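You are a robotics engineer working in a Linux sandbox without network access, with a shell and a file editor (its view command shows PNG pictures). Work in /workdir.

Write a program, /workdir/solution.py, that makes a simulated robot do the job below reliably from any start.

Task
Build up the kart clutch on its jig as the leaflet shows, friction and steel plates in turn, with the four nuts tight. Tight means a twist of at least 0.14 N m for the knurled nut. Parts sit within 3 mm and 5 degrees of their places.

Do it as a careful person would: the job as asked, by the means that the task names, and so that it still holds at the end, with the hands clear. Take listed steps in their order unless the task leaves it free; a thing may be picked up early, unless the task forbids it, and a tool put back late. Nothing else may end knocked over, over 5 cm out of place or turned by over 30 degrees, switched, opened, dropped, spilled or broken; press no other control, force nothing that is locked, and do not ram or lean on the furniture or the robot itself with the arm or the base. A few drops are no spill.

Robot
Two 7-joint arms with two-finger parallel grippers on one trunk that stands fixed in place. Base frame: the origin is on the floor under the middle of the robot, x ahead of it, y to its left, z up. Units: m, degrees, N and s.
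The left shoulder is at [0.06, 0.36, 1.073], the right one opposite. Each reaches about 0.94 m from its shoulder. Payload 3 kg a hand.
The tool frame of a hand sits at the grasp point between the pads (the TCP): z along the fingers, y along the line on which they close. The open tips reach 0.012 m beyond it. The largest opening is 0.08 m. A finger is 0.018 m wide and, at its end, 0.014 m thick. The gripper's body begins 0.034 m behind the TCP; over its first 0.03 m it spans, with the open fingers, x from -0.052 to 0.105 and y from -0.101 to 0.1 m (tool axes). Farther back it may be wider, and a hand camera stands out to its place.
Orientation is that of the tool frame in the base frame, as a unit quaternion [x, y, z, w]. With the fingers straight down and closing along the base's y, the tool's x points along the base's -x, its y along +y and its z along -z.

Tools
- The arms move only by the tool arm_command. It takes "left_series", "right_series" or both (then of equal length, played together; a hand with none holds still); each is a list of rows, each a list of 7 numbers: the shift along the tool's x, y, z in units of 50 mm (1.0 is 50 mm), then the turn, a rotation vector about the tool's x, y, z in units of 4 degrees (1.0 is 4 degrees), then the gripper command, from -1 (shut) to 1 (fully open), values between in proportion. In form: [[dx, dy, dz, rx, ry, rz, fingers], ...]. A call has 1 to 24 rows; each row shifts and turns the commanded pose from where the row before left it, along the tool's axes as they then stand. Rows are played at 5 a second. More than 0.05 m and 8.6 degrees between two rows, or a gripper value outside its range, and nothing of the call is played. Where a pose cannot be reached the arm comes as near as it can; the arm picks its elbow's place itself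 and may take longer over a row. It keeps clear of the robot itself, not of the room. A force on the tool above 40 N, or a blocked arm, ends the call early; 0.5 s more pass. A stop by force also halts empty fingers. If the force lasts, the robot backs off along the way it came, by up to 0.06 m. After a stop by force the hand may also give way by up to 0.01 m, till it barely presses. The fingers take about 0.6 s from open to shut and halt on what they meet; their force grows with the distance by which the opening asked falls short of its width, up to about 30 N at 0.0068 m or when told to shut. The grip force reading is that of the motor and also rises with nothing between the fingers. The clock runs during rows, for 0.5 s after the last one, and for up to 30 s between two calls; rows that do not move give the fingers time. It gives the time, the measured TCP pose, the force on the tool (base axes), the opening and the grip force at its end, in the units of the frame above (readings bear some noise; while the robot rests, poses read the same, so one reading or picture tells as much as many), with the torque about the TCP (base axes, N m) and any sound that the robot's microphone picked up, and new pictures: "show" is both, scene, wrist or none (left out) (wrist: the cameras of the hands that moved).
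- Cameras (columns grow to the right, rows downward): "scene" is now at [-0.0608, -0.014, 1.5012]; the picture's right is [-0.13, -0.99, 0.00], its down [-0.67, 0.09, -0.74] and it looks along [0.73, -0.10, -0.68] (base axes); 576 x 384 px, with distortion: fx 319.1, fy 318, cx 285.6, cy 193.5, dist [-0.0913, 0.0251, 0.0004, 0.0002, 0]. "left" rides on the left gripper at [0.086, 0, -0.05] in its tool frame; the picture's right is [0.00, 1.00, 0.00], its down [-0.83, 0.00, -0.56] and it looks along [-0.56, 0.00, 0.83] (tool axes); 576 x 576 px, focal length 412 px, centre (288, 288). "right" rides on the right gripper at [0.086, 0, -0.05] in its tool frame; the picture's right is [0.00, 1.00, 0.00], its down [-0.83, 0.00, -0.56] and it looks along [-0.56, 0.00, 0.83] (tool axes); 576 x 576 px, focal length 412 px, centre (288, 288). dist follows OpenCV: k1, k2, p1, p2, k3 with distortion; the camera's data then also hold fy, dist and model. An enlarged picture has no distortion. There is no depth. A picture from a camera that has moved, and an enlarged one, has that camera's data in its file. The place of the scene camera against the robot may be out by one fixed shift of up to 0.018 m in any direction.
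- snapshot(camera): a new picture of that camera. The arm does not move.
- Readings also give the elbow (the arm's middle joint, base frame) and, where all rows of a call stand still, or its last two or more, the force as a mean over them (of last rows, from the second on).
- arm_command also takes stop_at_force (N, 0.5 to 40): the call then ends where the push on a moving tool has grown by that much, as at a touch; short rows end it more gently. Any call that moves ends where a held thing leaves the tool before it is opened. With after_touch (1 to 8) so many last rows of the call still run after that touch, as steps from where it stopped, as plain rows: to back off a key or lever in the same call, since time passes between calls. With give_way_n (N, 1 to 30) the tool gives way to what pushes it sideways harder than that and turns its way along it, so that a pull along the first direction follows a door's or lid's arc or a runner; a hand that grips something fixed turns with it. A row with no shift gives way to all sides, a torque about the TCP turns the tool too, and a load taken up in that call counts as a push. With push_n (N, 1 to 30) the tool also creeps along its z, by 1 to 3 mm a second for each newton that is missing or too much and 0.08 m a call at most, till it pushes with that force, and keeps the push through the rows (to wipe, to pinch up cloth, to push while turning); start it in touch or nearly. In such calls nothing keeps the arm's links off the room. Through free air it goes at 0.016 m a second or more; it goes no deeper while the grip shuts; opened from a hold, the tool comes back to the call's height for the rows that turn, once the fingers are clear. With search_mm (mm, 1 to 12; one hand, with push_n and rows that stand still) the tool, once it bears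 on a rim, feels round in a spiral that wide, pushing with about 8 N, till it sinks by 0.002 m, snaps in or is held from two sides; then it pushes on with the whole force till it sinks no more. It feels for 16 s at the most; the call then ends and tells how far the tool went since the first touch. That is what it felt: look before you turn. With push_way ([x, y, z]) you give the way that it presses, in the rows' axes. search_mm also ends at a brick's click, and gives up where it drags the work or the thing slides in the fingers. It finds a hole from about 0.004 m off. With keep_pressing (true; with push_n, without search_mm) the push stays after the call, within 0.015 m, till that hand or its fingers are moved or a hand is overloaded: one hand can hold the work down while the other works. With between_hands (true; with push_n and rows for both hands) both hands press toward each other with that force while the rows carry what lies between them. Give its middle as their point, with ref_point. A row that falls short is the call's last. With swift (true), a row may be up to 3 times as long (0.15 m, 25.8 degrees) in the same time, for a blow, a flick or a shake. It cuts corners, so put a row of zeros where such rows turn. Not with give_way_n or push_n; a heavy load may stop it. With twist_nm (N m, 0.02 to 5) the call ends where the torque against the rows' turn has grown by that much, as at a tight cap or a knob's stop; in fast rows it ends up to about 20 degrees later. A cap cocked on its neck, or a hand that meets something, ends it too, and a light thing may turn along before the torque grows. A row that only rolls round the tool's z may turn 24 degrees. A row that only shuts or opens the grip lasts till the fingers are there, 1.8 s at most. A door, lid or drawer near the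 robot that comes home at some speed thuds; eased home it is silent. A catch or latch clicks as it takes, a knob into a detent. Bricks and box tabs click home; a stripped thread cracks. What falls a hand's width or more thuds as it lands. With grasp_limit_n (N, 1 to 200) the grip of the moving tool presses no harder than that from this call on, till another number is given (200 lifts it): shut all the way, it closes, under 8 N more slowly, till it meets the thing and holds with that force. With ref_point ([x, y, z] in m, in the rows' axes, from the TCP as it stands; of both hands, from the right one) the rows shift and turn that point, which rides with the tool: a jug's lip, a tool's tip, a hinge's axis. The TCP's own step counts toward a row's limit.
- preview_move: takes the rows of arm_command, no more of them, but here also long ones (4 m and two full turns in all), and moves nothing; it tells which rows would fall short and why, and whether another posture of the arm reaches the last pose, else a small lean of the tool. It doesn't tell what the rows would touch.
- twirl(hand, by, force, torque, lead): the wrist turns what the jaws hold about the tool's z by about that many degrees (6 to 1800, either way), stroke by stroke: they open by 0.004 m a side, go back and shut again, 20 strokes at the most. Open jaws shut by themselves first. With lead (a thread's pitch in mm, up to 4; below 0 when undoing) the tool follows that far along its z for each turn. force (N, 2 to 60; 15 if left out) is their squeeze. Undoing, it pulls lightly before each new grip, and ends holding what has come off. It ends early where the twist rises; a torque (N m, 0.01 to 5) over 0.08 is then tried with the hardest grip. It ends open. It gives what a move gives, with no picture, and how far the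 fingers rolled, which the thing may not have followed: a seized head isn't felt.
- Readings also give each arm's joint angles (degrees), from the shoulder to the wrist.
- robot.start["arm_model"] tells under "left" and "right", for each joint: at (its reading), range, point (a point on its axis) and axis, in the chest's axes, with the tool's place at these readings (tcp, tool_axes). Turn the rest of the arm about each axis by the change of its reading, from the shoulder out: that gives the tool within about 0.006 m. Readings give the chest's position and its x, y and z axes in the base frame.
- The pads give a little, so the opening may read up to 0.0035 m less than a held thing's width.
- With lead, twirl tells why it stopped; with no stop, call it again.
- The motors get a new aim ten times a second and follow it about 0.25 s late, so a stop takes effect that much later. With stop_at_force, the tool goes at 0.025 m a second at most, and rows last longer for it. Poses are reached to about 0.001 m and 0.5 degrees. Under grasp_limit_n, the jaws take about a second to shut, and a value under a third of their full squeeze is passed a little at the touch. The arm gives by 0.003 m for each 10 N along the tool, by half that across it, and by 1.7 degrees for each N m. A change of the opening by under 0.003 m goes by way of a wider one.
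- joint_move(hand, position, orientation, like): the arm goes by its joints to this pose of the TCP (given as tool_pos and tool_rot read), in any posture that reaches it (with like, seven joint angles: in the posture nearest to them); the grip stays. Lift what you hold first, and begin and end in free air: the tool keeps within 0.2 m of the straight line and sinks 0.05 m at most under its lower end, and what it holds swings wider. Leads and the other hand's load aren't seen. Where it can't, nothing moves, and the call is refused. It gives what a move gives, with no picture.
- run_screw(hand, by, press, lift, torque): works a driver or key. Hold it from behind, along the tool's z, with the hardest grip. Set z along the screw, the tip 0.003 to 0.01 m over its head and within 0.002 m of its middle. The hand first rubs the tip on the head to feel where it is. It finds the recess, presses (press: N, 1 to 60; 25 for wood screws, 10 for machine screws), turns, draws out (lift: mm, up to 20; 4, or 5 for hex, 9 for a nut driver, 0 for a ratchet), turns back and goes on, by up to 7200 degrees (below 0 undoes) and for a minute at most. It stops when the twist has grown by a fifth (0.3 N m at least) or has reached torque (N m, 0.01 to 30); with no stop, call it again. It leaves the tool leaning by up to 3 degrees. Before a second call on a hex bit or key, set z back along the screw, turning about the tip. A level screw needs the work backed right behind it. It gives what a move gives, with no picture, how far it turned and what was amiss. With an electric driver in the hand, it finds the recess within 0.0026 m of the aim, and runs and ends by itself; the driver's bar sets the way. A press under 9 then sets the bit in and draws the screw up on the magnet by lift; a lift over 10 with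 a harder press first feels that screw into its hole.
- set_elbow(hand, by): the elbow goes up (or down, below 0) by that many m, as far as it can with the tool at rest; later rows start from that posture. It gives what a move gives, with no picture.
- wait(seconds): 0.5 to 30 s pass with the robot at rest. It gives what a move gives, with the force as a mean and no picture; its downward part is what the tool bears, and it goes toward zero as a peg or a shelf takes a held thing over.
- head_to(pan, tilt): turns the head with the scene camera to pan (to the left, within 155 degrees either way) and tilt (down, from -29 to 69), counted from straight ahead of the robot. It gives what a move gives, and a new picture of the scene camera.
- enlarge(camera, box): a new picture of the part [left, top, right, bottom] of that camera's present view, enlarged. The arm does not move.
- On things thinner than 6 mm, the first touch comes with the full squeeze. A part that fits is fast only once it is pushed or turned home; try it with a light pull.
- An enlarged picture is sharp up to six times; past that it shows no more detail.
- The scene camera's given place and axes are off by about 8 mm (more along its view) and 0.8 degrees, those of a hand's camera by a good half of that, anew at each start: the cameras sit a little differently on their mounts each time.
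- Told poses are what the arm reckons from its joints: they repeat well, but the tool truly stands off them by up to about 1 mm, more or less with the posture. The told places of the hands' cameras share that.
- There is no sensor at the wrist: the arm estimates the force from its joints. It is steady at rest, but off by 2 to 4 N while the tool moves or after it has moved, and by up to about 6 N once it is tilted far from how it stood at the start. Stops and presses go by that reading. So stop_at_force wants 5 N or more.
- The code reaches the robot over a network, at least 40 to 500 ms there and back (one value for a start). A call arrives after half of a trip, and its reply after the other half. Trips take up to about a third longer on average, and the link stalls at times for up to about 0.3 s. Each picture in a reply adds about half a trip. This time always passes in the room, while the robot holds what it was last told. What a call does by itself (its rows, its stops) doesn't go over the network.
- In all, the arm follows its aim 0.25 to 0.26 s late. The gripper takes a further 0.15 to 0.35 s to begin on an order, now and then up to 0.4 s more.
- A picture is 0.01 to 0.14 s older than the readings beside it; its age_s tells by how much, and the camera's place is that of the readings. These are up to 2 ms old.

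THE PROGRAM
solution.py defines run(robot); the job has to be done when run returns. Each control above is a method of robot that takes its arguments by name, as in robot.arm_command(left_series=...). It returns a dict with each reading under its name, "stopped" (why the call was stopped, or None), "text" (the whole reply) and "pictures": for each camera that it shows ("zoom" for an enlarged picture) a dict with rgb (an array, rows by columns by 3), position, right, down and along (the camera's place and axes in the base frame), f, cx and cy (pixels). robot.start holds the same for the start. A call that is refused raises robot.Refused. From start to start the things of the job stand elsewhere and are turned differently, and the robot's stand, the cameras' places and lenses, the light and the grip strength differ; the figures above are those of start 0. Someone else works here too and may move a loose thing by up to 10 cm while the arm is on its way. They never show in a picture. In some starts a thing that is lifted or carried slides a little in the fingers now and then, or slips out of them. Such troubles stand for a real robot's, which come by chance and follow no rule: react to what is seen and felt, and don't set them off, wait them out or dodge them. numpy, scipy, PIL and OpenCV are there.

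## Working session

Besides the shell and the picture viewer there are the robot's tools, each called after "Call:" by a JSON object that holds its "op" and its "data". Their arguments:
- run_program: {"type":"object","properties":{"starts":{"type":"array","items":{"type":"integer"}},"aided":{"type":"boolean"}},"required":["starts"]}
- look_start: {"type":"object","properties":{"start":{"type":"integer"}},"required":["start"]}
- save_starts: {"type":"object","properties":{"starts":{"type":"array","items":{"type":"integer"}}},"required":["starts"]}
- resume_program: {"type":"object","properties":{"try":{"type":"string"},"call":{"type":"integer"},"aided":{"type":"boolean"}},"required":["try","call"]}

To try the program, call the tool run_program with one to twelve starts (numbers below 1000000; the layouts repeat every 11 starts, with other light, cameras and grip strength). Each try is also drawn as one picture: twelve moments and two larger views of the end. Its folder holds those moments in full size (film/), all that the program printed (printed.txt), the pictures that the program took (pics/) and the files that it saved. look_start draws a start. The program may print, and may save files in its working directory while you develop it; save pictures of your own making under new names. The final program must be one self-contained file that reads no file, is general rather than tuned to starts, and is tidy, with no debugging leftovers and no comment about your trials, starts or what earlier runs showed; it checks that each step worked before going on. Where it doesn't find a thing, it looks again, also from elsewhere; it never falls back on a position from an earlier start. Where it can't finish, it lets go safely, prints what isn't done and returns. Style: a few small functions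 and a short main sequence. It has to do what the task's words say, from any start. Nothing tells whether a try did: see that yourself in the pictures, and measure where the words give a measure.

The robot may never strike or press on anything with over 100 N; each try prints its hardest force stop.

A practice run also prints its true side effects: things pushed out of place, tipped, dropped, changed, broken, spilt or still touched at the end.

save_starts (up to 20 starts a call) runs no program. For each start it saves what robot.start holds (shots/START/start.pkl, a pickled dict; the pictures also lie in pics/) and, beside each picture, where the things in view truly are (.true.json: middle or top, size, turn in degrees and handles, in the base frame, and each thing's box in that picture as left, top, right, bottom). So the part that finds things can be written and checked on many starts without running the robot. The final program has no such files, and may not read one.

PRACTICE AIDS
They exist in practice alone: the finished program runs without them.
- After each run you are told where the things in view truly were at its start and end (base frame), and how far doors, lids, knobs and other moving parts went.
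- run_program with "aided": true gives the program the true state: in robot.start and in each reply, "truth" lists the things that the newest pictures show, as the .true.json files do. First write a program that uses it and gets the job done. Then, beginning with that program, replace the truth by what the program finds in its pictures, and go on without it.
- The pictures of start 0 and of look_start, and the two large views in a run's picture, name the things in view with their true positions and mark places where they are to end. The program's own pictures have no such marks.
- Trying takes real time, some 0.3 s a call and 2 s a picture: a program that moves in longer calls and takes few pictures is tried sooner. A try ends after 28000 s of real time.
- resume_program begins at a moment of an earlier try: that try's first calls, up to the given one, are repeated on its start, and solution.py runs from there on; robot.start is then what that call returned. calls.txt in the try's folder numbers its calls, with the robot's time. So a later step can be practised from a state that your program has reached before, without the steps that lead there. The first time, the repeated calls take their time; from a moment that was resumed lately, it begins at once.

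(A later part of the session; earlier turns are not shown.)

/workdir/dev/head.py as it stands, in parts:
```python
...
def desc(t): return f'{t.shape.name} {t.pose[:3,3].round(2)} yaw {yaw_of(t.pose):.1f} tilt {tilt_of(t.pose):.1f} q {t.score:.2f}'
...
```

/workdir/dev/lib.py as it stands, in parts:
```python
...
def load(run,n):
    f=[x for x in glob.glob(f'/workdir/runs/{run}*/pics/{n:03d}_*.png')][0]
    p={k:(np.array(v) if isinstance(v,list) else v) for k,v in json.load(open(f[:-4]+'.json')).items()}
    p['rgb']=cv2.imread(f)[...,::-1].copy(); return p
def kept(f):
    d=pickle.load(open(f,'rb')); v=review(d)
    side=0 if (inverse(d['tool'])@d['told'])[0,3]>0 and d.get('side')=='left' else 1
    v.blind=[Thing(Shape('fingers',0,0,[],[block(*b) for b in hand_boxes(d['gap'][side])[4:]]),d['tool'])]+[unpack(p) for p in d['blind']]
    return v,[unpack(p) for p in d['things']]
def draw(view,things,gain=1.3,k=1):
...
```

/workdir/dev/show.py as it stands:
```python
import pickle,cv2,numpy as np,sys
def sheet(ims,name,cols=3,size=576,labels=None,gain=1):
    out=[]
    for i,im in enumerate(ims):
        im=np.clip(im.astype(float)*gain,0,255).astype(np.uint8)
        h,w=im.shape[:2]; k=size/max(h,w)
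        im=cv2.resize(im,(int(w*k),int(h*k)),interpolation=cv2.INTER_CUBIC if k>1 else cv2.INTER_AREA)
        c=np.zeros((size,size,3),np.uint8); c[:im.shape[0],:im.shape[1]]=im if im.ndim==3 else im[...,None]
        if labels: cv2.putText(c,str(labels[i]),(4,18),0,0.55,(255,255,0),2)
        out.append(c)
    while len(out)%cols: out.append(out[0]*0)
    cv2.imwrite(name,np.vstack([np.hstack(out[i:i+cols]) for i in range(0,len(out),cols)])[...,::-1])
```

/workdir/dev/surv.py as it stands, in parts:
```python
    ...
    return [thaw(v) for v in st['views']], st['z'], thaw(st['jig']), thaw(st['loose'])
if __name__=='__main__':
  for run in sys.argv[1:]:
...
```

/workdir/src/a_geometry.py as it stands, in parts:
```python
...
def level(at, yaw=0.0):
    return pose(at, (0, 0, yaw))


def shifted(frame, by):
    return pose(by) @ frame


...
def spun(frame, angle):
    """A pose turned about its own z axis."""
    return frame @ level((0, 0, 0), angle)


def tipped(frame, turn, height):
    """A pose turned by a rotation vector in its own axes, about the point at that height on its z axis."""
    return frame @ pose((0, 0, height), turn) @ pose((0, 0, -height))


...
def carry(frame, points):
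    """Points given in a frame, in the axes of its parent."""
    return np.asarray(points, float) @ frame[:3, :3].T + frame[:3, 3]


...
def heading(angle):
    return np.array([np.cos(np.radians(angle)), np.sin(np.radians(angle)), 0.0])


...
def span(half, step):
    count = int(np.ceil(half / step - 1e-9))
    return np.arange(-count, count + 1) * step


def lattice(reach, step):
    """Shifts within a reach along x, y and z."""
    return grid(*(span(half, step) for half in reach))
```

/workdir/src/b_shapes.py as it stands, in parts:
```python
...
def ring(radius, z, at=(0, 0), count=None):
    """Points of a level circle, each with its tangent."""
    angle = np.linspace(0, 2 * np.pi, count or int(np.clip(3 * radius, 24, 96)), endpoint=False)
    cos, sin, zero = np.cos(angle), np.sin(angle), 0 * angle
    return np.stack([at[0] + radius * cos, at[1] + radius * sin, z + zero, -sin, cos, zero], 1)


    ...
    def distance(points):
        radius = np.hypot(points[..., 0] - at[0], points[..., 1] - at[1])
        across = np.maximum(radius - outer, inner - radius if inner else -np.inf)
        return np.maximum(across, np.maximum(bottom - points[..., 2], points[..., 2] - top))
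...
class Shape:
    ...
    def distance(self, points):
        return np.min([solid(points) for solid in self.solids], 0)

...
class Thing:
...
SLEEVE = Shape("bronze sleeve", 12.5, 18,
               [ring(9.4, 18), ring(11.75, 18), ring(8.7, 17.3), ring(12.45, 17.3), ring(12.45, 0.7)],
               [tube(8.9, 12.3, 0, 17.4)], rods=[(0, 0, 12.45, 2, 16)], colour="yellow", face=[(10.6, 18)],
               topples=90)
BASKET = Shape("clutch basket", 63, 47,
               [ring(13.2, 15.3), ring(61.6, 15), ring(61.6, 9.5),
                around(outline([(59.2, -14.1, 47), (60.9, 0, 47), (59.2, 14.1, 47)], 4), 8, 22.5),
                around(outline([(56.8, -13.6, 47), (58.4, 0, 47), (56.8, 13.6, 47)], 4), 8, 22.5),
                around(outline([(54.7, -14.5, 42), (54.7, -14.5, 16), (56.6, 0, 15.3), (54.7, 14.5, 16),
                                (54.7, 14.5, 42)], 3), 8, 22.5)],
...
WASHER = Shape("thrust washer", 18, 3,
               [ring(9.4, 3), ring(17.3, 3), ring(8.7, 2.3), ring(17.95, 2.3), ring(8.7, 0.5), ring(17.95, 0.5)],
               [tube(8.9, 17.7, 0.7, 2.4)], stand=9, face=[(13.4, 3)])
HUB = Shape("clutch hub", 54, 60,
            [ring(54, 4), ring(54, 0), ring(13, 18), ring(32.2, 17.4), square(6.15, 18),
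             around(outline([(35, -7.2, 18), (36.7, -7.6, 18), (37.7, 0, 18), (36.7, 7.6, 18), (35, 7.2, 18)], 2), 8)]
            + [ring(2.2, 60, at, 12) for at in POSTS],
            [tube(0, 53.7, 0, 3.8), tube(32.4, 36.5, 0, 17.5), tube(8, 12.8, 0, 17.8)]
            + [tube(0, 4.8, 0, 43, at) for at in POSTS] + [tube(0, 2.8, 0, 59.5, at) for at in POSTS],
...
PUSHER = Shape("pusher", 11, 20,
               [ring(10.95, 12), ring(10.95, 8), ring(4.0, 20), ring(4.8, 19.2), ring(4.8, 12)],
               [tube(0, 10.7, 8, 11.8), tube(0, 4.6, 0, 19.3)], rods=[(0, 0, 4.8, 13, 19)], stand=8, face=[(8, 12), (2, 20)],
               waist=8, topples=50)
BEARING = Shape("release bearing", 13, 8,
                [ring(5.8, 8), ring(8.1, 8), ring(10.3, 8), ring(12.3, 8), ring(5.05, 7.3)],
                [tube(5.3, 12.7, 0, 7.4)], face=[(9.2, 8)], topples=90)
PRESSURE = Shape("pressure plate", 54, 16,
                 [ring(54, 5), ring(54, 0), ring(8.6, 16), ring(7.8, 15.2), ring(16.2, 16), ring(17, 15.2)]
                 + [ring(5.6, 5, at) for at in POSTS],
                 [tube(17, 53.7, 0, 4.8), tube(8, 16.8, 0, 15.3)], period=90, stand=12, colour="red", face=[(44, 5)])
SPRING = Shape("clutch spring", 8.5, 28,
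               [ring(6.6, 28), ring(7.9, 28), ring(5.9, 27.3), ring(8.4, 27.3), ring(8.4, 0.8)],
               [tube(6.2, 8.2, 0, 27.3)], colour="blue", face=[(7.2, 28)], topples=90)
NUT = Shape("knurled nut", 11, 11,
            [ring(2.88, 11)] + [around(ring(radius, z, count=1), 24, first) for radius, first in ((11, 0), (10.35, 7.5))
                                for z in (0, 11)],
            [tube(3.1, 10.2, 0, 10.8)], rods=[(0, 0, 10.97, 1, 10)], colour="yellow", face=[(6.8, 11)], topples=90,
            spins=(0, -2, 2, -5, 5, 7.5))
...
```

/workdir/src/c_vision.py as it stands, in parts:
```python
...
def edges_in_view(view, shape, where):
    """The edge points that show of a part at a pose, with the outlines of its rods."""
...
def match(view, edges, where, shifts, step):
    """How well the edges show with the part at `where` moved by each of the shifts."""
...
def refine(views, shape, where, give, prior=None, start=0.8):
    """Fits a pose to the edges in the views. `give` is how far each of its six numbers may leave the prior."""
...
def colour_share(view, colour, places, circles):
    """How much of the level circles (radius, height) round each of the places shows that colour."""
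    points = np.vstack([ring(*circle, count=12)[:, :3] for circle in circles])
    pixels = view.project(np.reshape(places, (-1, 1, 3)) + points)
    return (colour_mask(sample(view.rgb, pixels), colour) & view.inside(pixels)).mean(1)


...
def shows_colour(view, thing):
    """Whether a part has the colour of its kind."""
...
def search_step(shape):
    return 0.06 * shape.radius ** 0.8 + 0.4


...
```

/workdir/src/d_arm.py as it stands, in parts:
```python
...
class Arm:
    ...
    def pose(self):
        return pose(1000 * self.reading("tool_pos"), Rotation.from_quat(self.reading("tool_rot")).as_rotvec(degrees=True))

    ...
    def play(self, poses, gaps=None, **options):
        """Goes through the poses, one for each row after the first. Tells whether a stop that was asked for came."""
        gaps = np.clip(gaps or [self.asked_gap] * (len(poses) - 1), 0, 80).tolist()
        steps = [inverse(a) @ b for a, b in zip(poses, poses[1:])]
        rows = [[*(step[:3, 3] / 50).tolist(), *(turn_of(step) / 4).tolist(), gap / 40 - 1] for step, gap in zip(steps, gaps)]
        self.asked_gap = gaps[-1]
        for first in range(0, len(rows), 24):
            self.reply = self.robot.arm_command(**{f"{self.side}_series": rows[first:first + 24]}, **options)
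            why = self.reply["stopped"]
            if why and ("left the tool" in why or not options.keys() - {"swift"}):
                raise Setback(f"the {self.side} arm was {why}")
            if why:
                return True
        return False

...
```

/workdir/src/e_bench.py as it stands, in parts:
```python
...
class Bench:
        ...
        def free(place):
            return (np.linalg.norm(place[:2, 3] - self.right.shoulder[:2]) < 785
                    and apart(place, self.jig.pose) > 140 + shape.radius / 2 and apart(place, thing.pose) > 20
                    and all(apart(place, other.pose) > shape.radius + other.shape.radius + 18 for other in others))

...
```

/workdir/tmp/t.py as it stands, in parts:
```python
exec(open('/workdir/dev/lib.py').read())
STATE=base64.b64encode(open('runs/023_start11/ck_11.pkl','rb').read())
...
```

```bash
cd /workdir; cat dev/lib.py; ls runs/027_start12/k042* runs/027_start13/k013[35]* runs/027_start19/k018[59]* runs/027_start14/k050* runs/027_start16/k034[01]*; python3 - <<'EOF'
import cv2,glob,pickle,numpy as np
fs=[glob.glob(f'/workdir/runs/027_start{s}/k{c:04d}_*.pkl')[0] for s,c in [(12,425),(12,427),(13,133),(19,185),(16,341)]]+sorted(glob.glob('/workdir/runs/027_start14/k050*.pkl'))[-1:]
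ims=[cv2.resize(np.clip(pickle.load(open(f,'rb'))['rgb']*1.3,0,255).astype(np.uint8),(480,480))[...,::-1] for f in fs]
cv2.imwrite('/tmp/a.png',np.vstack([np.hstack(ims[:3]),np.hstack(ims[3:])]))
EOF
```

```text
import glob, json, pickle, os, sys, time
sys.path.insert(0,'/workdir/dev')
from show import sheet
exec(''.join(open(f).read() for f in sorted(glob.glob('/workdir/src/*.py'))+['/workdir/dev/head.py']))
def load(run,n):
    f=[x for x in glob.glob(f'/workdir/runs/{run}*/pics/{n:03d}_*.png')][0]
    p={k:(np.array(v) if isinstance(v,list) else v) for k,v in json.load(open(f[:-4]+'.json')).items()}
    p['rgb']=cv2.imread(f)[...,::-1].copy(); return p
def kept(f):
    d=pickle.load(open(f,'rb')); v=review(d)
    side=0 if (inverse(d['tool'])@d['told'])[0,3]>0 and d.get('side')=='left' else 1
    v.blind=[Thing(Shape('fingers',0,0,[],[block(*b) for b in hand_boxes(d['gap'][side])[4:]]),d['tool'])]+[unpack(p) for p in d['blind']]
    return v,[unpack(p) for p in d['things']]
def draw(view,things,gain=1.3,k=1):
    im=np.clip(view.rgb*gain,0,255).astype(np.uint8)
    if k!=1: im=cv2.resize(im,None,fx=k,fy=k,interpolation=cv2.INTER_CUBIC)
    for t in things:
        e=edges_in_view(view,t.shape,t.pose)
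        for u in view.project(carry(t.pose,e[:,:3])):
            if np.abs(u).max()<2000: cv2.circle(im,tuple(int(round(x)) for x in ((u+.5)*k-.5)*16),12,(255,0,255),-1,cv2.LINE_AA,4)
    return im
runs/027_start12/k0425_064.jpg
runs/027_start12/k0425_064.pkl
runs/027_start12/k0427_065.jpg
runs/027_start12/k0427_065.pkl
runs/027_start13/k0133_016.jpg
runs/027_start13/k0133_016.pkl
runs/027_start13/k0135_017.jpg
runs/027_start13/k0135_017.pkl
runs/027_start14/k0507_067.jpg
runs/027_start14/k0507_067.pkl
runs/027_start14/k0509_068.jpg
runs/027_start14/k0509_068.pkl
runs/027_start16/k0341_049.jpg
runs/027_start16/k0341_049.pkl
runs/027_start19/k0185_025.jpg
runs/027_start19/k0185_025.pkl
runs/027_start19/k0189_026.jpg
runs/027_start19/k0189_026.pkl
```

View /tmp/a.png

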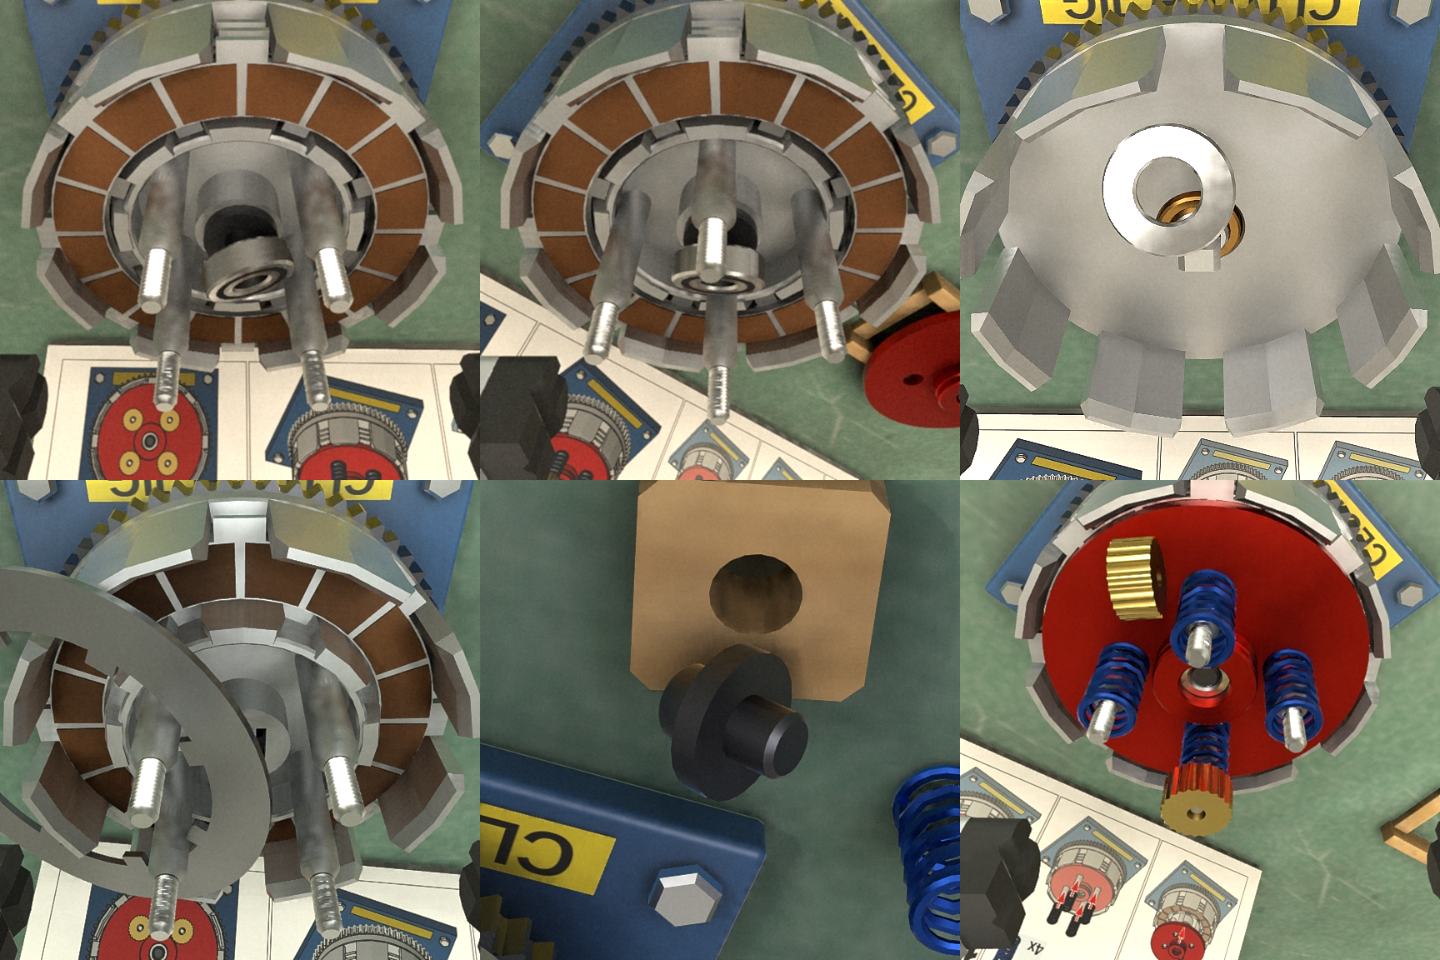

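```bash
cd /workdir; cp -r src src_027; ls runs/027_start17/k051*.pkl runs/027_start18/k039*.pkl runs/027_start12/k0389*; python3 - <<'EOF'
import cv2,glob,pickle,numpy as np
fs=[glob.glob(f'/workdir/runs/027_start{s}/k{c:04d}_*.pkl')[0] for s,c in [(17,514),(18,397),(12,389),(16,341)]]
fs+=[f for f in sorted(glob.glob('/workdir/runs/027_start16/k0[3-6]*.pkl')) if pickle.load(open(f,'rb'))['things'][0][0]=='pusher'][-6:-2:2]
print(fs)
ims=[cv2.resize(np.clip((pickle.load(open(f,'rb'))['rgb']/255.)**.6*280,0,255).astype(np.uint8),(480,480))[...,::-1] for f in fs]
cv2.imwrite('/tmp/a.png',np.vstack([np.hstack(ims[:3]),np.hstack(ims[3:])]))
EOF
show(){ awk -v a=$2 -v b=$3 '{n=substr($1,2)+0} n>=a&&n<=b' runs/027_start$1/log.txt | grep -v "  again" | grep -v "] seat" | sed -E 's/ +/ /g; s/\[([0-9]+) [0-9]+s w[0-9]+\]/\1/' | cut -c1-${4:-170}; }; show 16 339 650 | grep -v survey | head -50
```

```text
runs/027_start12/k0389_059.jpg
runs/027_start12/k0389_059.pkl
runs/027_start17/k0512_095.pkl
runs/027_start17/k0514_096.pkl
runs/027_start17/k0517_097.pkl
runs/027_start18/k0397_054.pkl
['/workdir/runs/027_start17/k0514_096.pkl', '/workdir/runs/027_start18/k0397_054.pkl', '/workdir/runs/027_start12/k0389_059.pkl', '/workdir/runs/027_start16/k0341_049.pkl', '/workdir/runs/027_start16/k0634_140.pkl', '/workdir/runs/027_start16/k0638_142.pkl']
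339 examined clutch spring [708.18 -56.65 740.42] yaw -0.0 tilt 0.0 q 0.74 [-0.73 0.04 0.72] True T[708, -56, 740, 768] y-99.0 t0
341 examined pusher [ 733.87 -117.79 750.84] yaw -0.2 tilt 6.9 q 0.37 [-3.18 0.81 3.14] True T[731, -119, 751, 781] y-76.0 t51
343 examined pusher [ 728.75 -120.47 768.17] yaw 0.6 tilt 15.5 q 0.41 [-8.3 -1.87 20.47] False T[731, -119, 751, 781] y-76.0 t51
345 examined pusher [1004.28 -336.28 743.66] yaw -0.1 tilt 24.8 q 0.43 [10.74 -3.12 -4.04] True T?
347 examined pusher [1019.8 -324.36 729.34] yaw 0.9 tilt 24.1 q 0.44 [ 26.26 8.8 -18.36] True T?
349 examined pusher [ 998.28 -385.24 736.51] yaw -0.3 tilt 10.5 q 0.39 [ 16.98 3.49 -11.19] True T?
351 examined pusher [1003.17 -378.47 729.27] yaw -0.0 tilt 4.9 q 0.37 [ 21.88 10.26 -18.43] True T?
353 examined pusher [1008.4 -337.63 740.06] yaw 0.8 tilt 28.3 q 0.42 [ 15.14 -12.95 -7.64] True T?
355 examined pusher [1019.39 -325.28 730.87] yaw 1.0 tilt 24.4 q 0.44 [ 26.13 -0.61 -16.83] False T?
357 examined pusher [ 765.84 -230.57 750. ] yaw -0.0 tilt 7.4 q 0.47 [-0.47 9.64 2.3 ] True T?
357 PICK pusher right lean 4 merit 20.34 yaws 43 0 tilt 7.36
360 hover pusher [ 760.3 -222.85 750. ] yaw 43.1 tilt 7.4 q 0.37 [-5.54 7.72 -0. ] T?
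360 SETBACK the pusher is not where it was
380 examined pusher [ 735.07 -117.45 749.27] yaw 0.2 tilt 6.5 q 0.38 [-3.02 1.17 1.57] True T[731, -119, 751, 781] y-76.0 t51
382 examined pusher [ 734.25 -121.31 761.01] yaw -0.2 tilt 21.0 q 0.39 [-3.85 -2.69 13.31] False T[731, -119, 751, 781] y-76.0 t51
384 examined pusher [1011.05 -327.6 737.06] yaw 0.2 tilt 9.8 q 0.38 [ 17.21 5.06 -10.64] True T?
386 examined pusher [1017. -328.2 734.13] yaw 1.0 tilt 26.0 q 0.42 [ 23.16 4.46 -13.57] False T?
388 examined pusher [ 993.88 -378.88 742.2 ] yaw -0.6 tilt 26.4 q 0.39 [12.29 9.8 -5.5 ] True T?
390 examined pusher [1003.26 -373.52 728.53] yaw -0.2 tilt 10.3 q 0.38 [ 21.67 15.15 -19.17] True T?
392 examined pusher [1008.27 -337.12 737.77] yaw -0.4 tilt 27.4 q 0.43 [ 14.63 -12.31 -9.93] True T?
394 examined pusher [1019.05 -325.66 730.39] yaw 1.0 tilt 24.3 q 0.43 [ 25.41 -0.86 -17.31] True T?
396 examined pusher [ 767.86 -230.74 748.53] yaw 0.2 tilt 7.5 q 0.47 [1.4 9.34 0.83] True T?
396 PICK pusher right lean 4 merit 20.48 yaws 26 0 tilt 7.54
399 hover pusher [ 760.92 -235.54 748.53] yaw 25.9 tilt 7.5 q 0.37 [-6.93 -4.8 -0. ] T?
399 SETBACK the pusher is not where it was
419 examined pusher [ 734.04 -117.58 750.73] yaw 0.2 tilt 7.2 q 0.37 [-2.85 0.89 3.03] True T[731, -119, 751, 781] y-76.0 t51
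421 examined pusher [ 728.69 -123.37 767.44] yaw -0.2 tilt 6.9 q 0.38 [-8.2 -4.89 19.74] False T[731, -119, 751, 781] y-76.0 t51
423 examined pusher [1002.5 -337.55 747.31] yaw 0.6 tilt 28.2 q 0.43 [ 9.36 -4.17 -0.39] True T?
425 examined pusher [1018.38 -326.31 731.11] yaw 0.7 tilt 23.8 q 0.43 [ 25.24 7.07 -16.59] False T?
427 examined pusher [1005.02 -386.11 727.99] yaw -0.5 tilt 10.7 q 0.40 [ 23.28 2.93 -19.71] True T?
429 examined pusher [1000.84 -380.51 731.66] yaw -0.1 tilt 7.1 q 0.37 [ 19.11 8.53 -16.04] True T?
431 examined pusher [1004.53 -336.91 742.65] yaw -0.5 tilt 27.1 q 0.44 [ 10.99 -12.15 -5.05] True T?
433 examined pusher [1019.72 -325.42 729.21] yaw 0.6 tilt 24.5 q 0.44 [ 26.17 -0.66 -18.49] True T?
435 examined pusher [ 763.68 -230.56 751.41] yaw 0.2 tilt 6.1 q 0.47 [-2.51 10.06 3.71] True T?
435 PICK pusher right lean 4 merit 20.1 yaws 72 0 tilt 6.15
438 hover pusher [ 766.98 -229.68 751.41] yaw 71.7 tilt 6.1 q 0.31 [ 3.3 0.88 -0. ] T?
438 SETBACK the pusher is not where it was
458 examined pusher [ 741.92 -120.05 744.83] yaw 0.7 tilt 28.1 q 0.37 [ 5.07 -1.4 -2.87] True T[731, -119, 751, 781] y-76.0 t51
460 examined pusher [ 727.87 -123.07 770.2 ] yaw 0.6 tilt 14.8 q 0.40 [-8.98 -4.43 22.5 ] False T[731, -119, 751, 781] y-76.0 t51
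462 examined pusher [1002.74 -336.47 744.81] yaw -0.7 tilt 26.1 q 0.42 [ 9.37 -3.07 -2.89] True T?
464 examined pusher [1016.67 -327.98 733.01] yaw 0.6 tilt 23.8 q 0.43 [ 23.29 5.42 -14.69] False T?
466 examined pusher [1000.9 -385.28 731.98] yaw -0.1 tilt 9.3 q 0.40 [ 19.96 3.61 -15.72] True T?
468 examined pusher [1003.84 -377.4 728.14] yaw -0.0 tilt 4.2 q 0.38 [ 22.9 11.48 -19.56] True T?
470 examined pusher [1001.57 -336.72 747.48] yaw -0.2 tilt 25.9 q 0.43 [ 8.02 -11.95 -0.22] True T?
472 examined pusher [1017.76 -326.91 731.48] yaw 0.5 tilt 23.9 q 0.44 [ 24.21 -2.13 -16.22] False T?
474 examined pusher [ 765.78 -230.18 749.12] yaw 0.1 tilt 6.1 q 0.46 [-0.56 10.45 1.42] False T?
476 examined pusher [ 767.12 -242.28 756.88] yaw 0.6 tilt 25.0 q 0.45 [ 0.78 -1.65 9.18] False T?
478 examined pusher [1051.57 -55.59 750.3 ] yaw 0.3 tilt 14.7 q 0.34 [ 0.06 -4.15 2.6 ] True T?
480 examined pusher [1043.67 -55.96 747.37] yaw -1.0 tilt 27.6 q 0.55 [-7.84 -4.51 -0.33] True T?
480 SETBACK the pusher is out of reach
```

View /tmp/a.png

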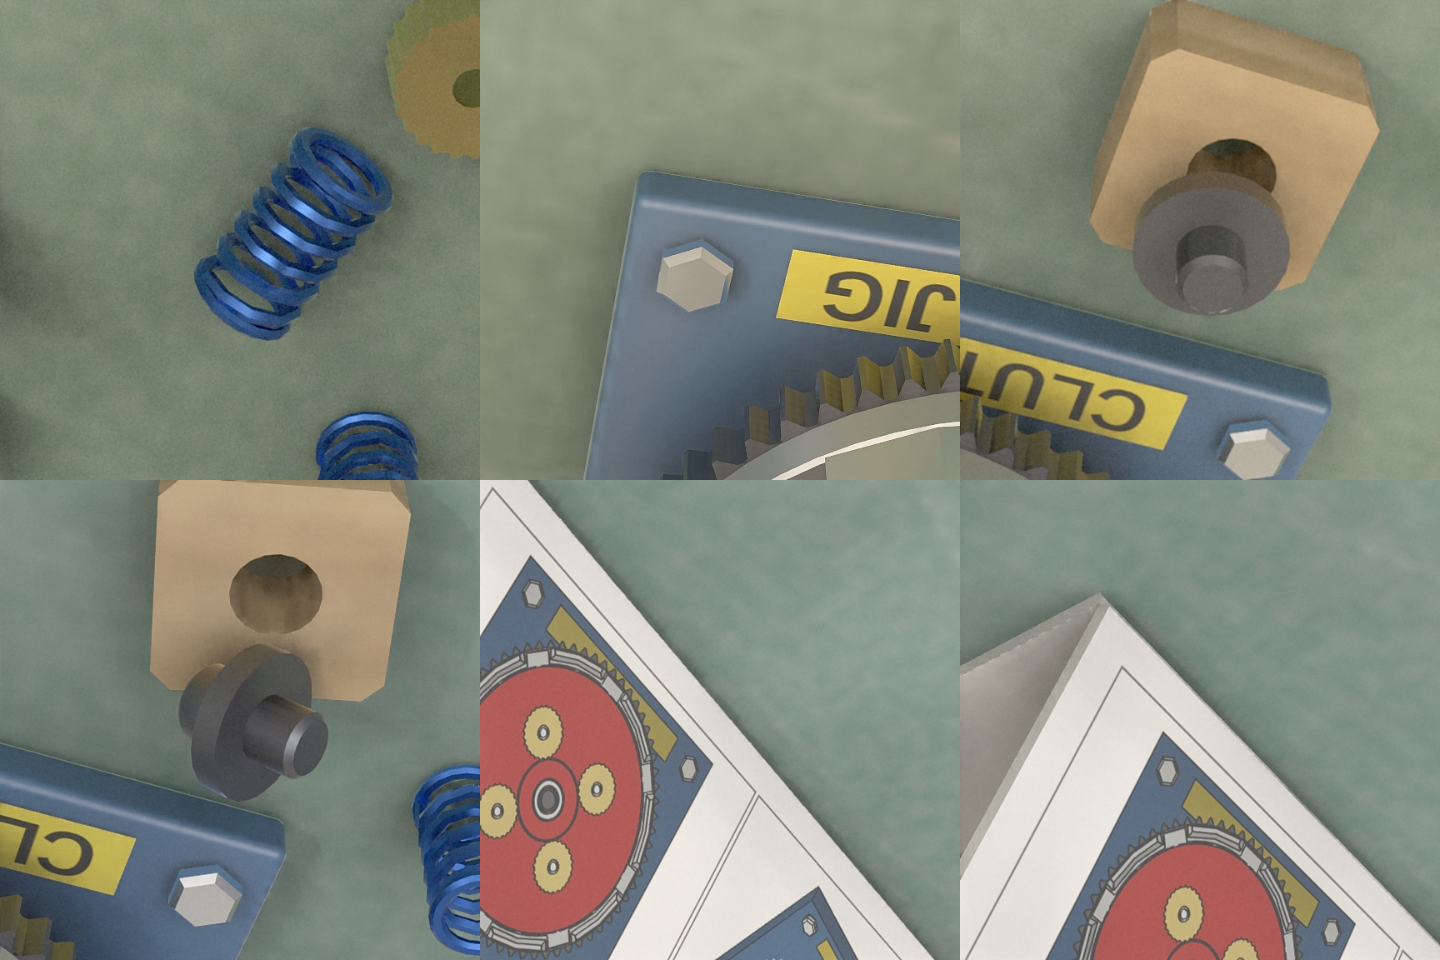

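```bash
cd /workdir; cat > dev/hunt.py <<'EOF'
exec(open('/workdir/dev/lib.py').read())
SLEEVE.edges += [ring(9.4, 0), ring(11.75, 0)]
BEARING.edges += [ring(12.95,7.3),ring(12.95,0.7)]
NUT.edges += [ring(2.88,0)]
PUSHER.edges += [ring(5.8,0.7)]; PUSHER.rods += [(0,0,5.8,1,7)]

def scores_of(views, shape, start, shifts, step, most=90):
    total = np.zeros(len(shifts))
    for view in views:
        edges = edges_in_view(view, shape, start)
        if len(edges) > 10:
            total += match(view, edges[::1 + len(edges) // most], start, shifts, step)
    return total / len(views)

def attitudes(shape):
    small = shape.radius < 20
    pitch = 15 if small else 9
    out = []
    for tilt in range(0, 106 if shape.topples else 46, pitch):
        for way in np.linspace(0, 360, max(1, round(360 * heading(tilt)[1] / pitch)), endpoint=False):
            for spin in np.arange(0, shape.period or 1, 15):
                out.append(pose(turn=tilt * heading(way)) @ level((0, 0, -shape.height / 2), spin))
    return out

def hunt(views, shape, at, reach, K=12, depth=24, verbose=False):
    t0=time.time()
    step = 1.5 * search_step(shape)
    blind = [v.blind for v in views]
    for v in views: v.blind = v.blind[:1]
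    shifts = lattice((reach, reach, 0), step); shifts = shifts[np.linalg.norm(shifts, axis=1) < reach + step]
    found = []
    for att in attitudes(shape):
        start = shifted(att, at)
        s = scores_of(views[:1], shape, start, shifts, step, 60)
        for k in np.argsort(-s)[:3]: found.append(Thing(shape, shifted(start, shifts[k]), s[k]))
    t1=time.time()
    found.sort(key=lambda t: -t.score)
    def slide(thing, step, depth, starts, side):
        ray = views[0].eye - thing.middle; ray /= np.linalg.norm(ray)
        sh = (lattice((side * step, side * step, 0), step)[:, None] + span(depth, step)[:, None] * ray).reshape(-1, 3)
        best = None
        for start in starts:
            s = scores_of(views, shape, start, sh, step)
            if best is None or s.max() > best.score: best = Thing(shape, shifted(start, sh[s.argmax()]), s.max())
        return best
    keep_ = []
    for t in found:
        if all(np.linalg.norm(t.middle - o.middle) > 2 * step or t.pose[:3, 2] @ o.pose[:3, 2] < 0.9 for o in keep_): keep_.append(t)
        if len(keep_) >= 40: break
    found = sorted((slide(t, step, depth, [t.pose], 1) for t in keep_), key=lambda t: -t.score)[:K]
    t2=time.time()
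    for v, b in zip(views, blind): v.blind = b
    fits = []
    for t in found:
        for ang, st in ((7, 0.6), (3.5, 0.35)):
            ang *= 1 if shape.radius < 20 else 0.6
            starts = [t.pose] + [tipped(t.pose, ang * heading(w), shape.height / 2) for w in range(0, 360, 60)] + [spun(t.pose, a) for a in (-ang, ang) if shape.period]
            t = slide(t, st * step, 3 * st * step, starts, 2)
        fits.append(refine(views, shape, t.pose, (3, 3, 3, 5, 5, 5), start=search_step(shape)))
    if verbose: print('   t', round(t1-t0,1), round(t2-t1,1), round(time.time()-t2,1), [round(float(f.score),2) for f in fits],[round(float(f.score),2) for f in found])
    return max(fits, key=lambda f: f.score)

def pairs(run):
    """pairs of look_again views"""
    for d in sorted(glob.glob(f'/workdir/runs/{run}*')):
        L=open(d+'/log.txt').read().split('\n')
        for i,l in enumerate(L):
            if 'SETBACK it was dropped' in l or 'left the tool' in l:
                if '] seat' in L[i+1] and '] seat' in L[i+2]:
                    yield d,[glob.glob(f"{d}/k{int(x[1:].split()[0]):04d}_*.pkl")[0] for x in L[i+1:i+3]],L[i+2][L[i+2].rfind(' T'):]
if __name__=='__main__':
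    ims=[]
    for d,fs,T in pairs('027'):
        if len(sys.argv)>1 and not any(a in fs[0] for a in sys.argv[1:]): continue
        (v0,th),(v1,_)=kept(fs[0]),kept(fs[1]); shape=th[0].shape
        z={SLEEVE:20,BASKET:45,WASHER:45,HUB:85,PRESSURE:90,SPRING:80,NUT:80,PUSHER:62,BEARING:65}.get(shape,70)
        f=hunt([v0,v1],shape,(835,-170,740+z),55,verbose=True)
        print(fs[0][14:],desc(f),f.middle,shows_colour(v0,f),T,flush=True)
        ims+=[draw(v0,[f]),draw(v1,[f])]
    cv2.imwrite('/tmp/a.png',np.vstack([np.hstack([cv2.resize(i,(400,400)) for i in ims[k:k+4]]) for k in range(0,min(len(ims),12)//4*4,4)])[...,::-1])
EOF
python3 dev/hunt.py start12/k0425 start13/k0133 start19/k0185 start14/k0507
```

```text
   t 3.1 0.5 5.7 [0.61, 0.57, 0.48, 0.47, 0.0, 0.49, 0.28, 0.62, 0.48, 0.5, 0.53, 0.55] [0.63, 0.58, 0.57, 0.56, 0.56, 0.56, 0.55, 0.55, 0.55, 0.55, 0.55, 0.55]
027_start12/k0425_064.pkl release bearing [ 835.55 -199.94  791.19] yaw 1.9 tilt 103.6 q 0.62 [ 835.65 -203.83  790.25] True  T[837, -169, 802, 826] y-88.0 t27
   t 0.8 0.3 4.4 [0.78, 0.72, 0.63, 0.58, 0.59, 0.6, 0.54, 0.57, 0.53, 0.49, 0.41, 0.35] [0.85, 0.73, 0.69, 0.68, 0.66, 0.66, 0.63, 0.57, 0.55, 0.54, 0.53, 0.5]
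027_start13/k0133_016.pkl thrust washer [ 816.29 -177.86  785.72] yaw 1.1 tilt 26.6 q 0.78 [ 815.63 -177.98  787.06] True  T[816, -178, 776, 798] y-90.0 t26
   t 4.2 0.5 12.4 [0.66, 0.66, 0.44, 0.45, 0.48, 0.26, 0.16, 0.41, 0.4, 0.46, 0.43, 0.43] [0.62, 0.62, 0.56, 0.56, 0.56, 0.55, 0.54, 0.54, 0.53, 0.53, 0.53, 0.52]
027_start14/k0507_067.pkl knurled nut [ 815.16 -204.95  816.92] yaw 2.7 tilt 89.3 q 0.66 [ 819.35 -208.52  816.99] False  T?
   t 3.2 0.7 8.2 [0.6, 0.49, 0.33, 0.46, 0.26, 0.37, 0.33, 0.43, 0.33, 0.24, 0.37, 0.26] [0.7, 0.59, 0.58, 0.58, 0.57, 0.57, 0.57, 0.57, 0.55, 0.55, 0.55, 0.54]
027_start19/k0185_025.pkl steel plate [ 834.   -213.85  806.7 ] yaw -0.5 tilt 19.0 q 0.60 [ 834.01 -214.21  807.74] True  T[834, -215, 788, 826] y-91.0 t19
```

View /tmp/a.png

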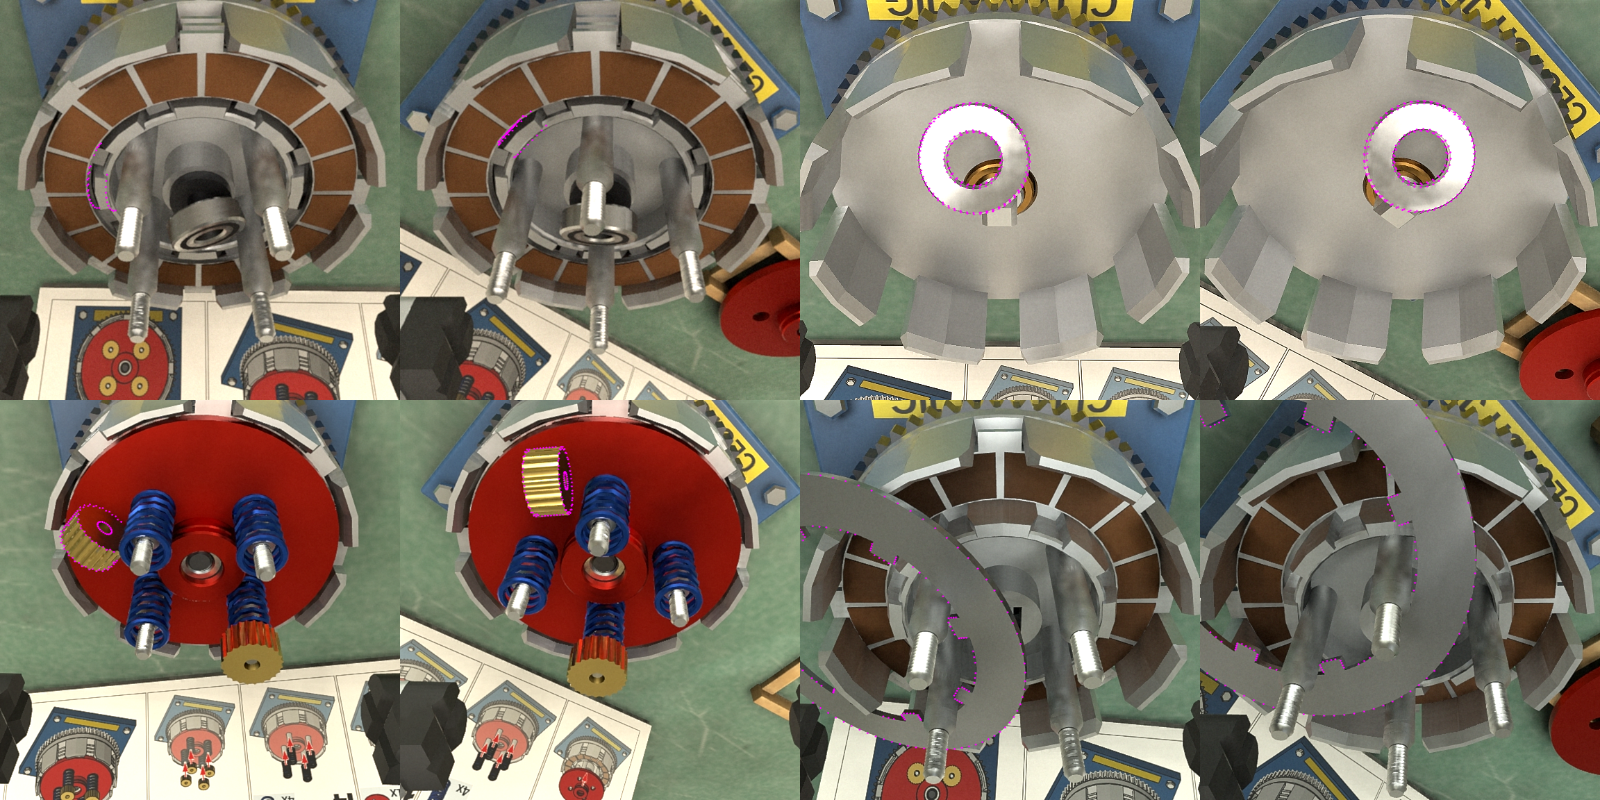

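```bash
cd /workdir; python3 - <<'EOF'
s=open('dev/hunt.py').read()
s=s.replace("""    found = sorted((slide(t, step, depth, [t.pose], 1) for t in keep_), key=lambda t: -t.score)[:K]
""","""    def free(t, by):
        pts = carry(t.pose, np.vstack(shape.edges)[::3, :3])
        return all(o.distance(pts).min() > -by for o in blind[0][1:])
    found = [slide(t, step, depth, [t.pose], 1) for t in keep_]
    found = sorted((t for t in found if free(t, 1.5*step+1)), key=lambda t: -t.score)[:K]
""")
s=s.replace("    return max(fits, key=lambda f: f.score)","    return max([f for f in fits if free(f,1.5)] or [Thing(shape,level(at),0)], key=lambda f: f.score)")
s=s.replace("K=12","K=8").replace(">= 40",">= 60")
s=s.replace("T,flush","[round(colour_share(v,shape.colour,f.middle,[(min(shape.radius,shape.height)/3,0)])[0],2) for v in (v0,v1)],T,flush")
open('dev/hunt.py','w').write(s)
EOF
time python3 dev/hunt.py | sed -E 's/ +/ /g' | cut -c1-200 | grep -v "^ t"
```

```text
027_start12/k0075_006.pkl bronze sleeve [ 785.92 -165.85 784.84] yaw -0.2 tilt 93.5 q 0.45 [ 776.94 -165.83 784.3 ] False [np.float64(0.0), np.float64(0.5)] T[766, -60, 740, 758] y-63.0 t0
027_start12/k0144_019.pkl clutch hub [ 885.52 -170.24 794.6 ] yaw 40.9 tilt 38.0 q 0.30 [ 903.51 -174.47 818.23] False [np.float64(0.33), np.float64(0.83)] T[864, -579, 740, 800] y-93.0 t0
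027_start12/k0185_026.pkl friction plate [ 898.46 -148.18 799.09] yaw -6.4 tilt 36.4 q 0.53 [ 899.47 -148.21 800.46] False [np.float64(0.0), np.float64(0.0)] T[720, 14, 752, 773] y-80.0 t9
027_start12/k0236_036.pkl steel plate [ 901.09 -137.9 800.46] yaw 13.0 tilt 37.5 q 0.45 [ 901.76 -137.87 801.33] False [np.float64(1.0), np.float64(1.0)] T[683, -405, 752, 754] y-81.0 t0
027_start12/k0376_057.pkl pusher [ 883.78 -160.2 792.6 ] yaw -0.1 tilt 44.0 q 0.51 [ 890.47 -158.33 799.79] False [np.float64(0.0), np.float64(0.17)] T[729, -136, 756, 776] y-87.0 t0
027_start12/k0425_064.pkl release bearing [ 836.06 -170.31 810.14] yaw 1.0 tilt 27.8 q 0.61 [ 837.52 -169.15 813.68] True [np.float64(1.0), np.float64(1.0)] T[837, -169, 802, 826] y-88.0 t27
027_start13/k0075_006.pkl bronze sleeve [ 784.76 -168.03 783.58] yaw -7.0 tilt 89.7 q 0.41 [ 775.83 -166.94 783.63] False [np.float64(0.08), np.float64(0.5)] T[700, -47, 740, 758] y-117.0 t0
027_start13/k0133_016.pkl thrust washer [ 816.29 -177.86 785.72] yaw 1.1 tilt 26.6 q 0.78 [ 815.63 -177.98 787.06] True [np.float64(1.0), np.float64(1.0)] T[816, -178, 776, 798] y-90.0 t26
027_start14/k0130_015.pkl clutch hub [ 880.42 -153.85 794.82] yaw 46.1 tilt 33.1 q 0.37 [ 895.94 -148.68 819.97] True [np.float64(0.58), np.float64(0.5)] T[854, -414, 740, 800] y-45.0 t0
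027_start14/k0412_060.pkl knurled nut [ 859.26 -183.32 817.8 ] yaw -4.1 tilt 87.7 q 0.58 [ 859.24 -188.81 818.03] False [np.float64(0.0), np.float64(0.0)] T?
027_start14/k0507_067.pkl knurled nut [ 815.16 -204.95 816.92] yaw 2.7 tilt 89.3 q 0.66 [ 819.35 -208.52 816.99] False [np.float64(0.33), np.float64(1.0)] T?
027_start14/k0555_081.pkl knurled nut [ 823.71 -212.04 817.17] yaw 6.6 tilt 90.7 q 0.65 [ 819.52 -208.47 817.11] False [np.float64(0.33), np.float64(0.92)] T?
027_start16/k0072_005.pkl bronze sleeve [ 784.3 -168.49 785.19] yaw -0.3 tilt 95.4 q 0.41 [ 775.34 -168.43 784.35] False [np.float64(0.08), np.float64(0.58)] T[708, -49, 740, 758] y-73.0 t0
027_start16/k0128_015.pkl thrust washer [ 776.89 -147.59 793.61] yaw -1.4 tilt 54.0 q 0.26 [ 777.64 -148.55 794.49] True [np.float64(1.0), np.float64(0.5)] T[730, -226, 749, 752] y-74.0 t180
027_start16/k0276_039.pkl friction plate [ 911.02 -177.29 793.37] yaw 33.3 tilt 36.7 q 0.40 [ 912. -177.02 794.73] False [np.float64(0.0), np.float64(0.0)] T[835, -170, 792, 796] y-89.0 t0
027_start16/k0326_046.pkl pusher [ 872.03 -135.18 803.01] yaw -3.9 tilt 87.4 q 0.43 [ 873.92 -144.99 803.46] True [np.float64(0.75), np.float64(0.42)] T?
027_start17/k0084_011.pkl bronze sleeve [ 787.54 -170.76 781.86] yaw 9.7 tilt 87.9 q 0.35 [ 778.58 -169.96 782.19] False [np.float64(0.08), np.float64(0.58)] T[749, -43, 740, 758] y-124.0 t0
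027_start17/k0130_018.pkl clutch basket [ 868.38 -157.1 773.84] yaw 32.4 tilt 33.6 q 0.34 [ 881.15 -154.68 793.41] False [np.float64(0.0), np.float64(0.0)] T[856, -304, 740, 787] y-65.0 t0
027_start17/k0205_029.pkl friction plate [ 916.39 -167.95 796.29] yaw 9.0 tilt 33.4 q 0.52 [ 917.31 -167.77 797.71] False [np.float64(0.0), np.float64(0.0)] T[719, -32, 737, 759] y-122.0 t7
027_start17/k0262_041.pkl steel plate [ 922.45 -136.41 791.04] yaw 33.9 tilt 36.5 q 0.51 [ 923.09 -136.29 791.92] False [np.float64(1.0), np.float64(0.0)] T[651, -346, 752, 754] y-89.0 t0
027_start17/k0330_059.pkl friction plate [ 917.9 -145.17 791.31] yaw 19.9 tilt 35.1 q 0.58 [ 918.86 -144.99 792.7 ] False [np.float64(0.0), np.float64(0.0)] T[836, -170, 787, 790] y-135.0 t0
027_start17/k0401_072.pkl friction plate [ 924.33 -151.61 791.07] yaw 26.1 tilt 36.2 q 0.66 [ 925.32 -151.44 792.45] False [np.float64(0.0), np.float64(0.0)] T[835, -170, 792, 796] y-89.0 t0
027_start17/k0502_093.pkl release bearing [ 793.84 -189.51 802.25] yaw -9.8 tilt 108.1 q 0.53 [ 790.26 -190.8 801.01] False [np.float64(0.25), np.float64(0.33)] T[728, -238, 740, 748] y-103.0 t0
027_start17/k0551_101.pkl pressure plate [ 893.16 -188.68 816.91] yaw 29.2 tilt 35.3 q 0.49 [ 897.7 -187.84 823.44] False [np.float64(0.0), np.float64(0.0)] T[824, 18, 752, 768] y-90.0 t0
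027_start18/k0071_004.pkl bronze sleeve [ 785.52 -170.87 784.35] yaw 9.4 tilt 90.9 q 0.42 [ 776.56 -170.01 784.2 ] False [np.float64(0.08), np.float64(0.58)] T[711, -52, 740, 758] y-61.0 t0
027_start18/k0125_014.pkl thrust washer [ 872.55 -163.65 793.45] yaw 3.4 tilt 42.6 q 0.33 [ 873.44 -163.15 794.55] True [np.float64(1.0), np.float64(1.0)] T[732, -282, 749, 752] y-112.0 t0
027_start18/k0182_024.pkl friction plate [ 919.78 -180.52 789.55] yaw 26.4 tilt 39.3 q 0.62 [ 920.85 -180.58 790.87] False [np.float64(0.0), np.float64(0.0)] T[656, 51, 752, 755] y-95.0 t0
027_start18/k0285_038.pkl steel plate [ 898.95 -181.49 801.91] yaw -0.7 tilt 34.7 q 0.58 [ 899.58 -181.51 802.82] True [np.float64(1.0), np.float64(1.0)] T[835, -171, 790, 792] y-91.0 t0
027_start18/k0336_045.pkl friction plate [ 920.29 -159.32 791.65] yaw -2.5 tilt 34.4 q 0.60 [ 921.25 -159.34 793.05] False [np.float64(0.0), np.float64(0.0)] T[834, -170, 792, 796] y-90.0 t0
027_start18/k0384_052.pkl pusher [ 861.53 -201.93 811.41] yaw -2.3 tilt 107.9 q 0.41 [ 869.47 -196.68 808.34] True [np.float64(0.67), np.float64(0.0)] T[754, -143, 740, 759] y-98.0 t0
027_start19/k0072_005.pkl clutch basket [ 854.74 -130.61 772.01] yaw 26.7 tilt 35.3 q 0.35 [ 868.13 -132.8 791.2 ] False [np.float64(0.17), np.float64(0.0)] T[836, -319, 740, 787] y-106.0 t0
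027_start19/k0111_012.pkl thrust washer [ 835. -170. 785.] yaw 0.0 tilt 0.0 q 0.00 [ 835. -170. 786.5] True [np.float64(1.0), np.float64(1.0)] T[718, -250, 749, 752] y-94.0 t0
027_start19/k0185_025.pkl steel plate [ 834. -213.85 806.7 ] yaw -0.5 tilt 19.0 q 0.60 [ 834.01 -214.21 807.74] True [np.float64(0.0), np.float64(0.0)] T[834, -215, 788, 826] y-91.0 t19
027_start20/k0088_008.pkl clutch basket [ 904.03 -177.05 746.39] yaw 30.9 tilt 34.2 q 0.42 [ 917.02 -179.49 765.82] False [np.float64(0.0), np.float64(0.0)] T[814, -376, 740, 787] y-88.0 t0
027_start20/k0131_015.pkl thrust washer [ 835. -170. 785.] yaw 0.0 tilt 0.0 q 0.00 [ 835. -170. 786.5] True [np.float64(1.0), np.float64(1.0)] T[724, -258, 749, 752] y-87.0 t0
027_start20/k0260_036.pkl friction plate [ 921.95 -182.06 791.52] yaw 14.8 tilt 41.0 q 0.56 [ 923.04 -182.31 792.8 ] False [np.float64(0.0), np.float64(0.0)] T[835, -170, 792, 796] y-90.0 t0
027_start20/k0403_054.pkl clutch spring [ 851.13 -148.66 792.64] yaw 2.3 tilt 43.6 q 0.60 [ 857.93 -141.81 802.78] False [np.float64(0.0), np.float64(0.0)] T[792, -267, 740, 768] y-100.0 t0
027_start20/k0560_074.pkl knurled nut [ 818.53 -144.63 822.39] yaw 12.5 tilt 97.8 q 0.52 [ 822.05 -148.79 821.65] False [np.float64(0.0), np.float64(0.0)] T?
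real	7m5.455s
user	6m57.415s
sys	0m1.869s
```

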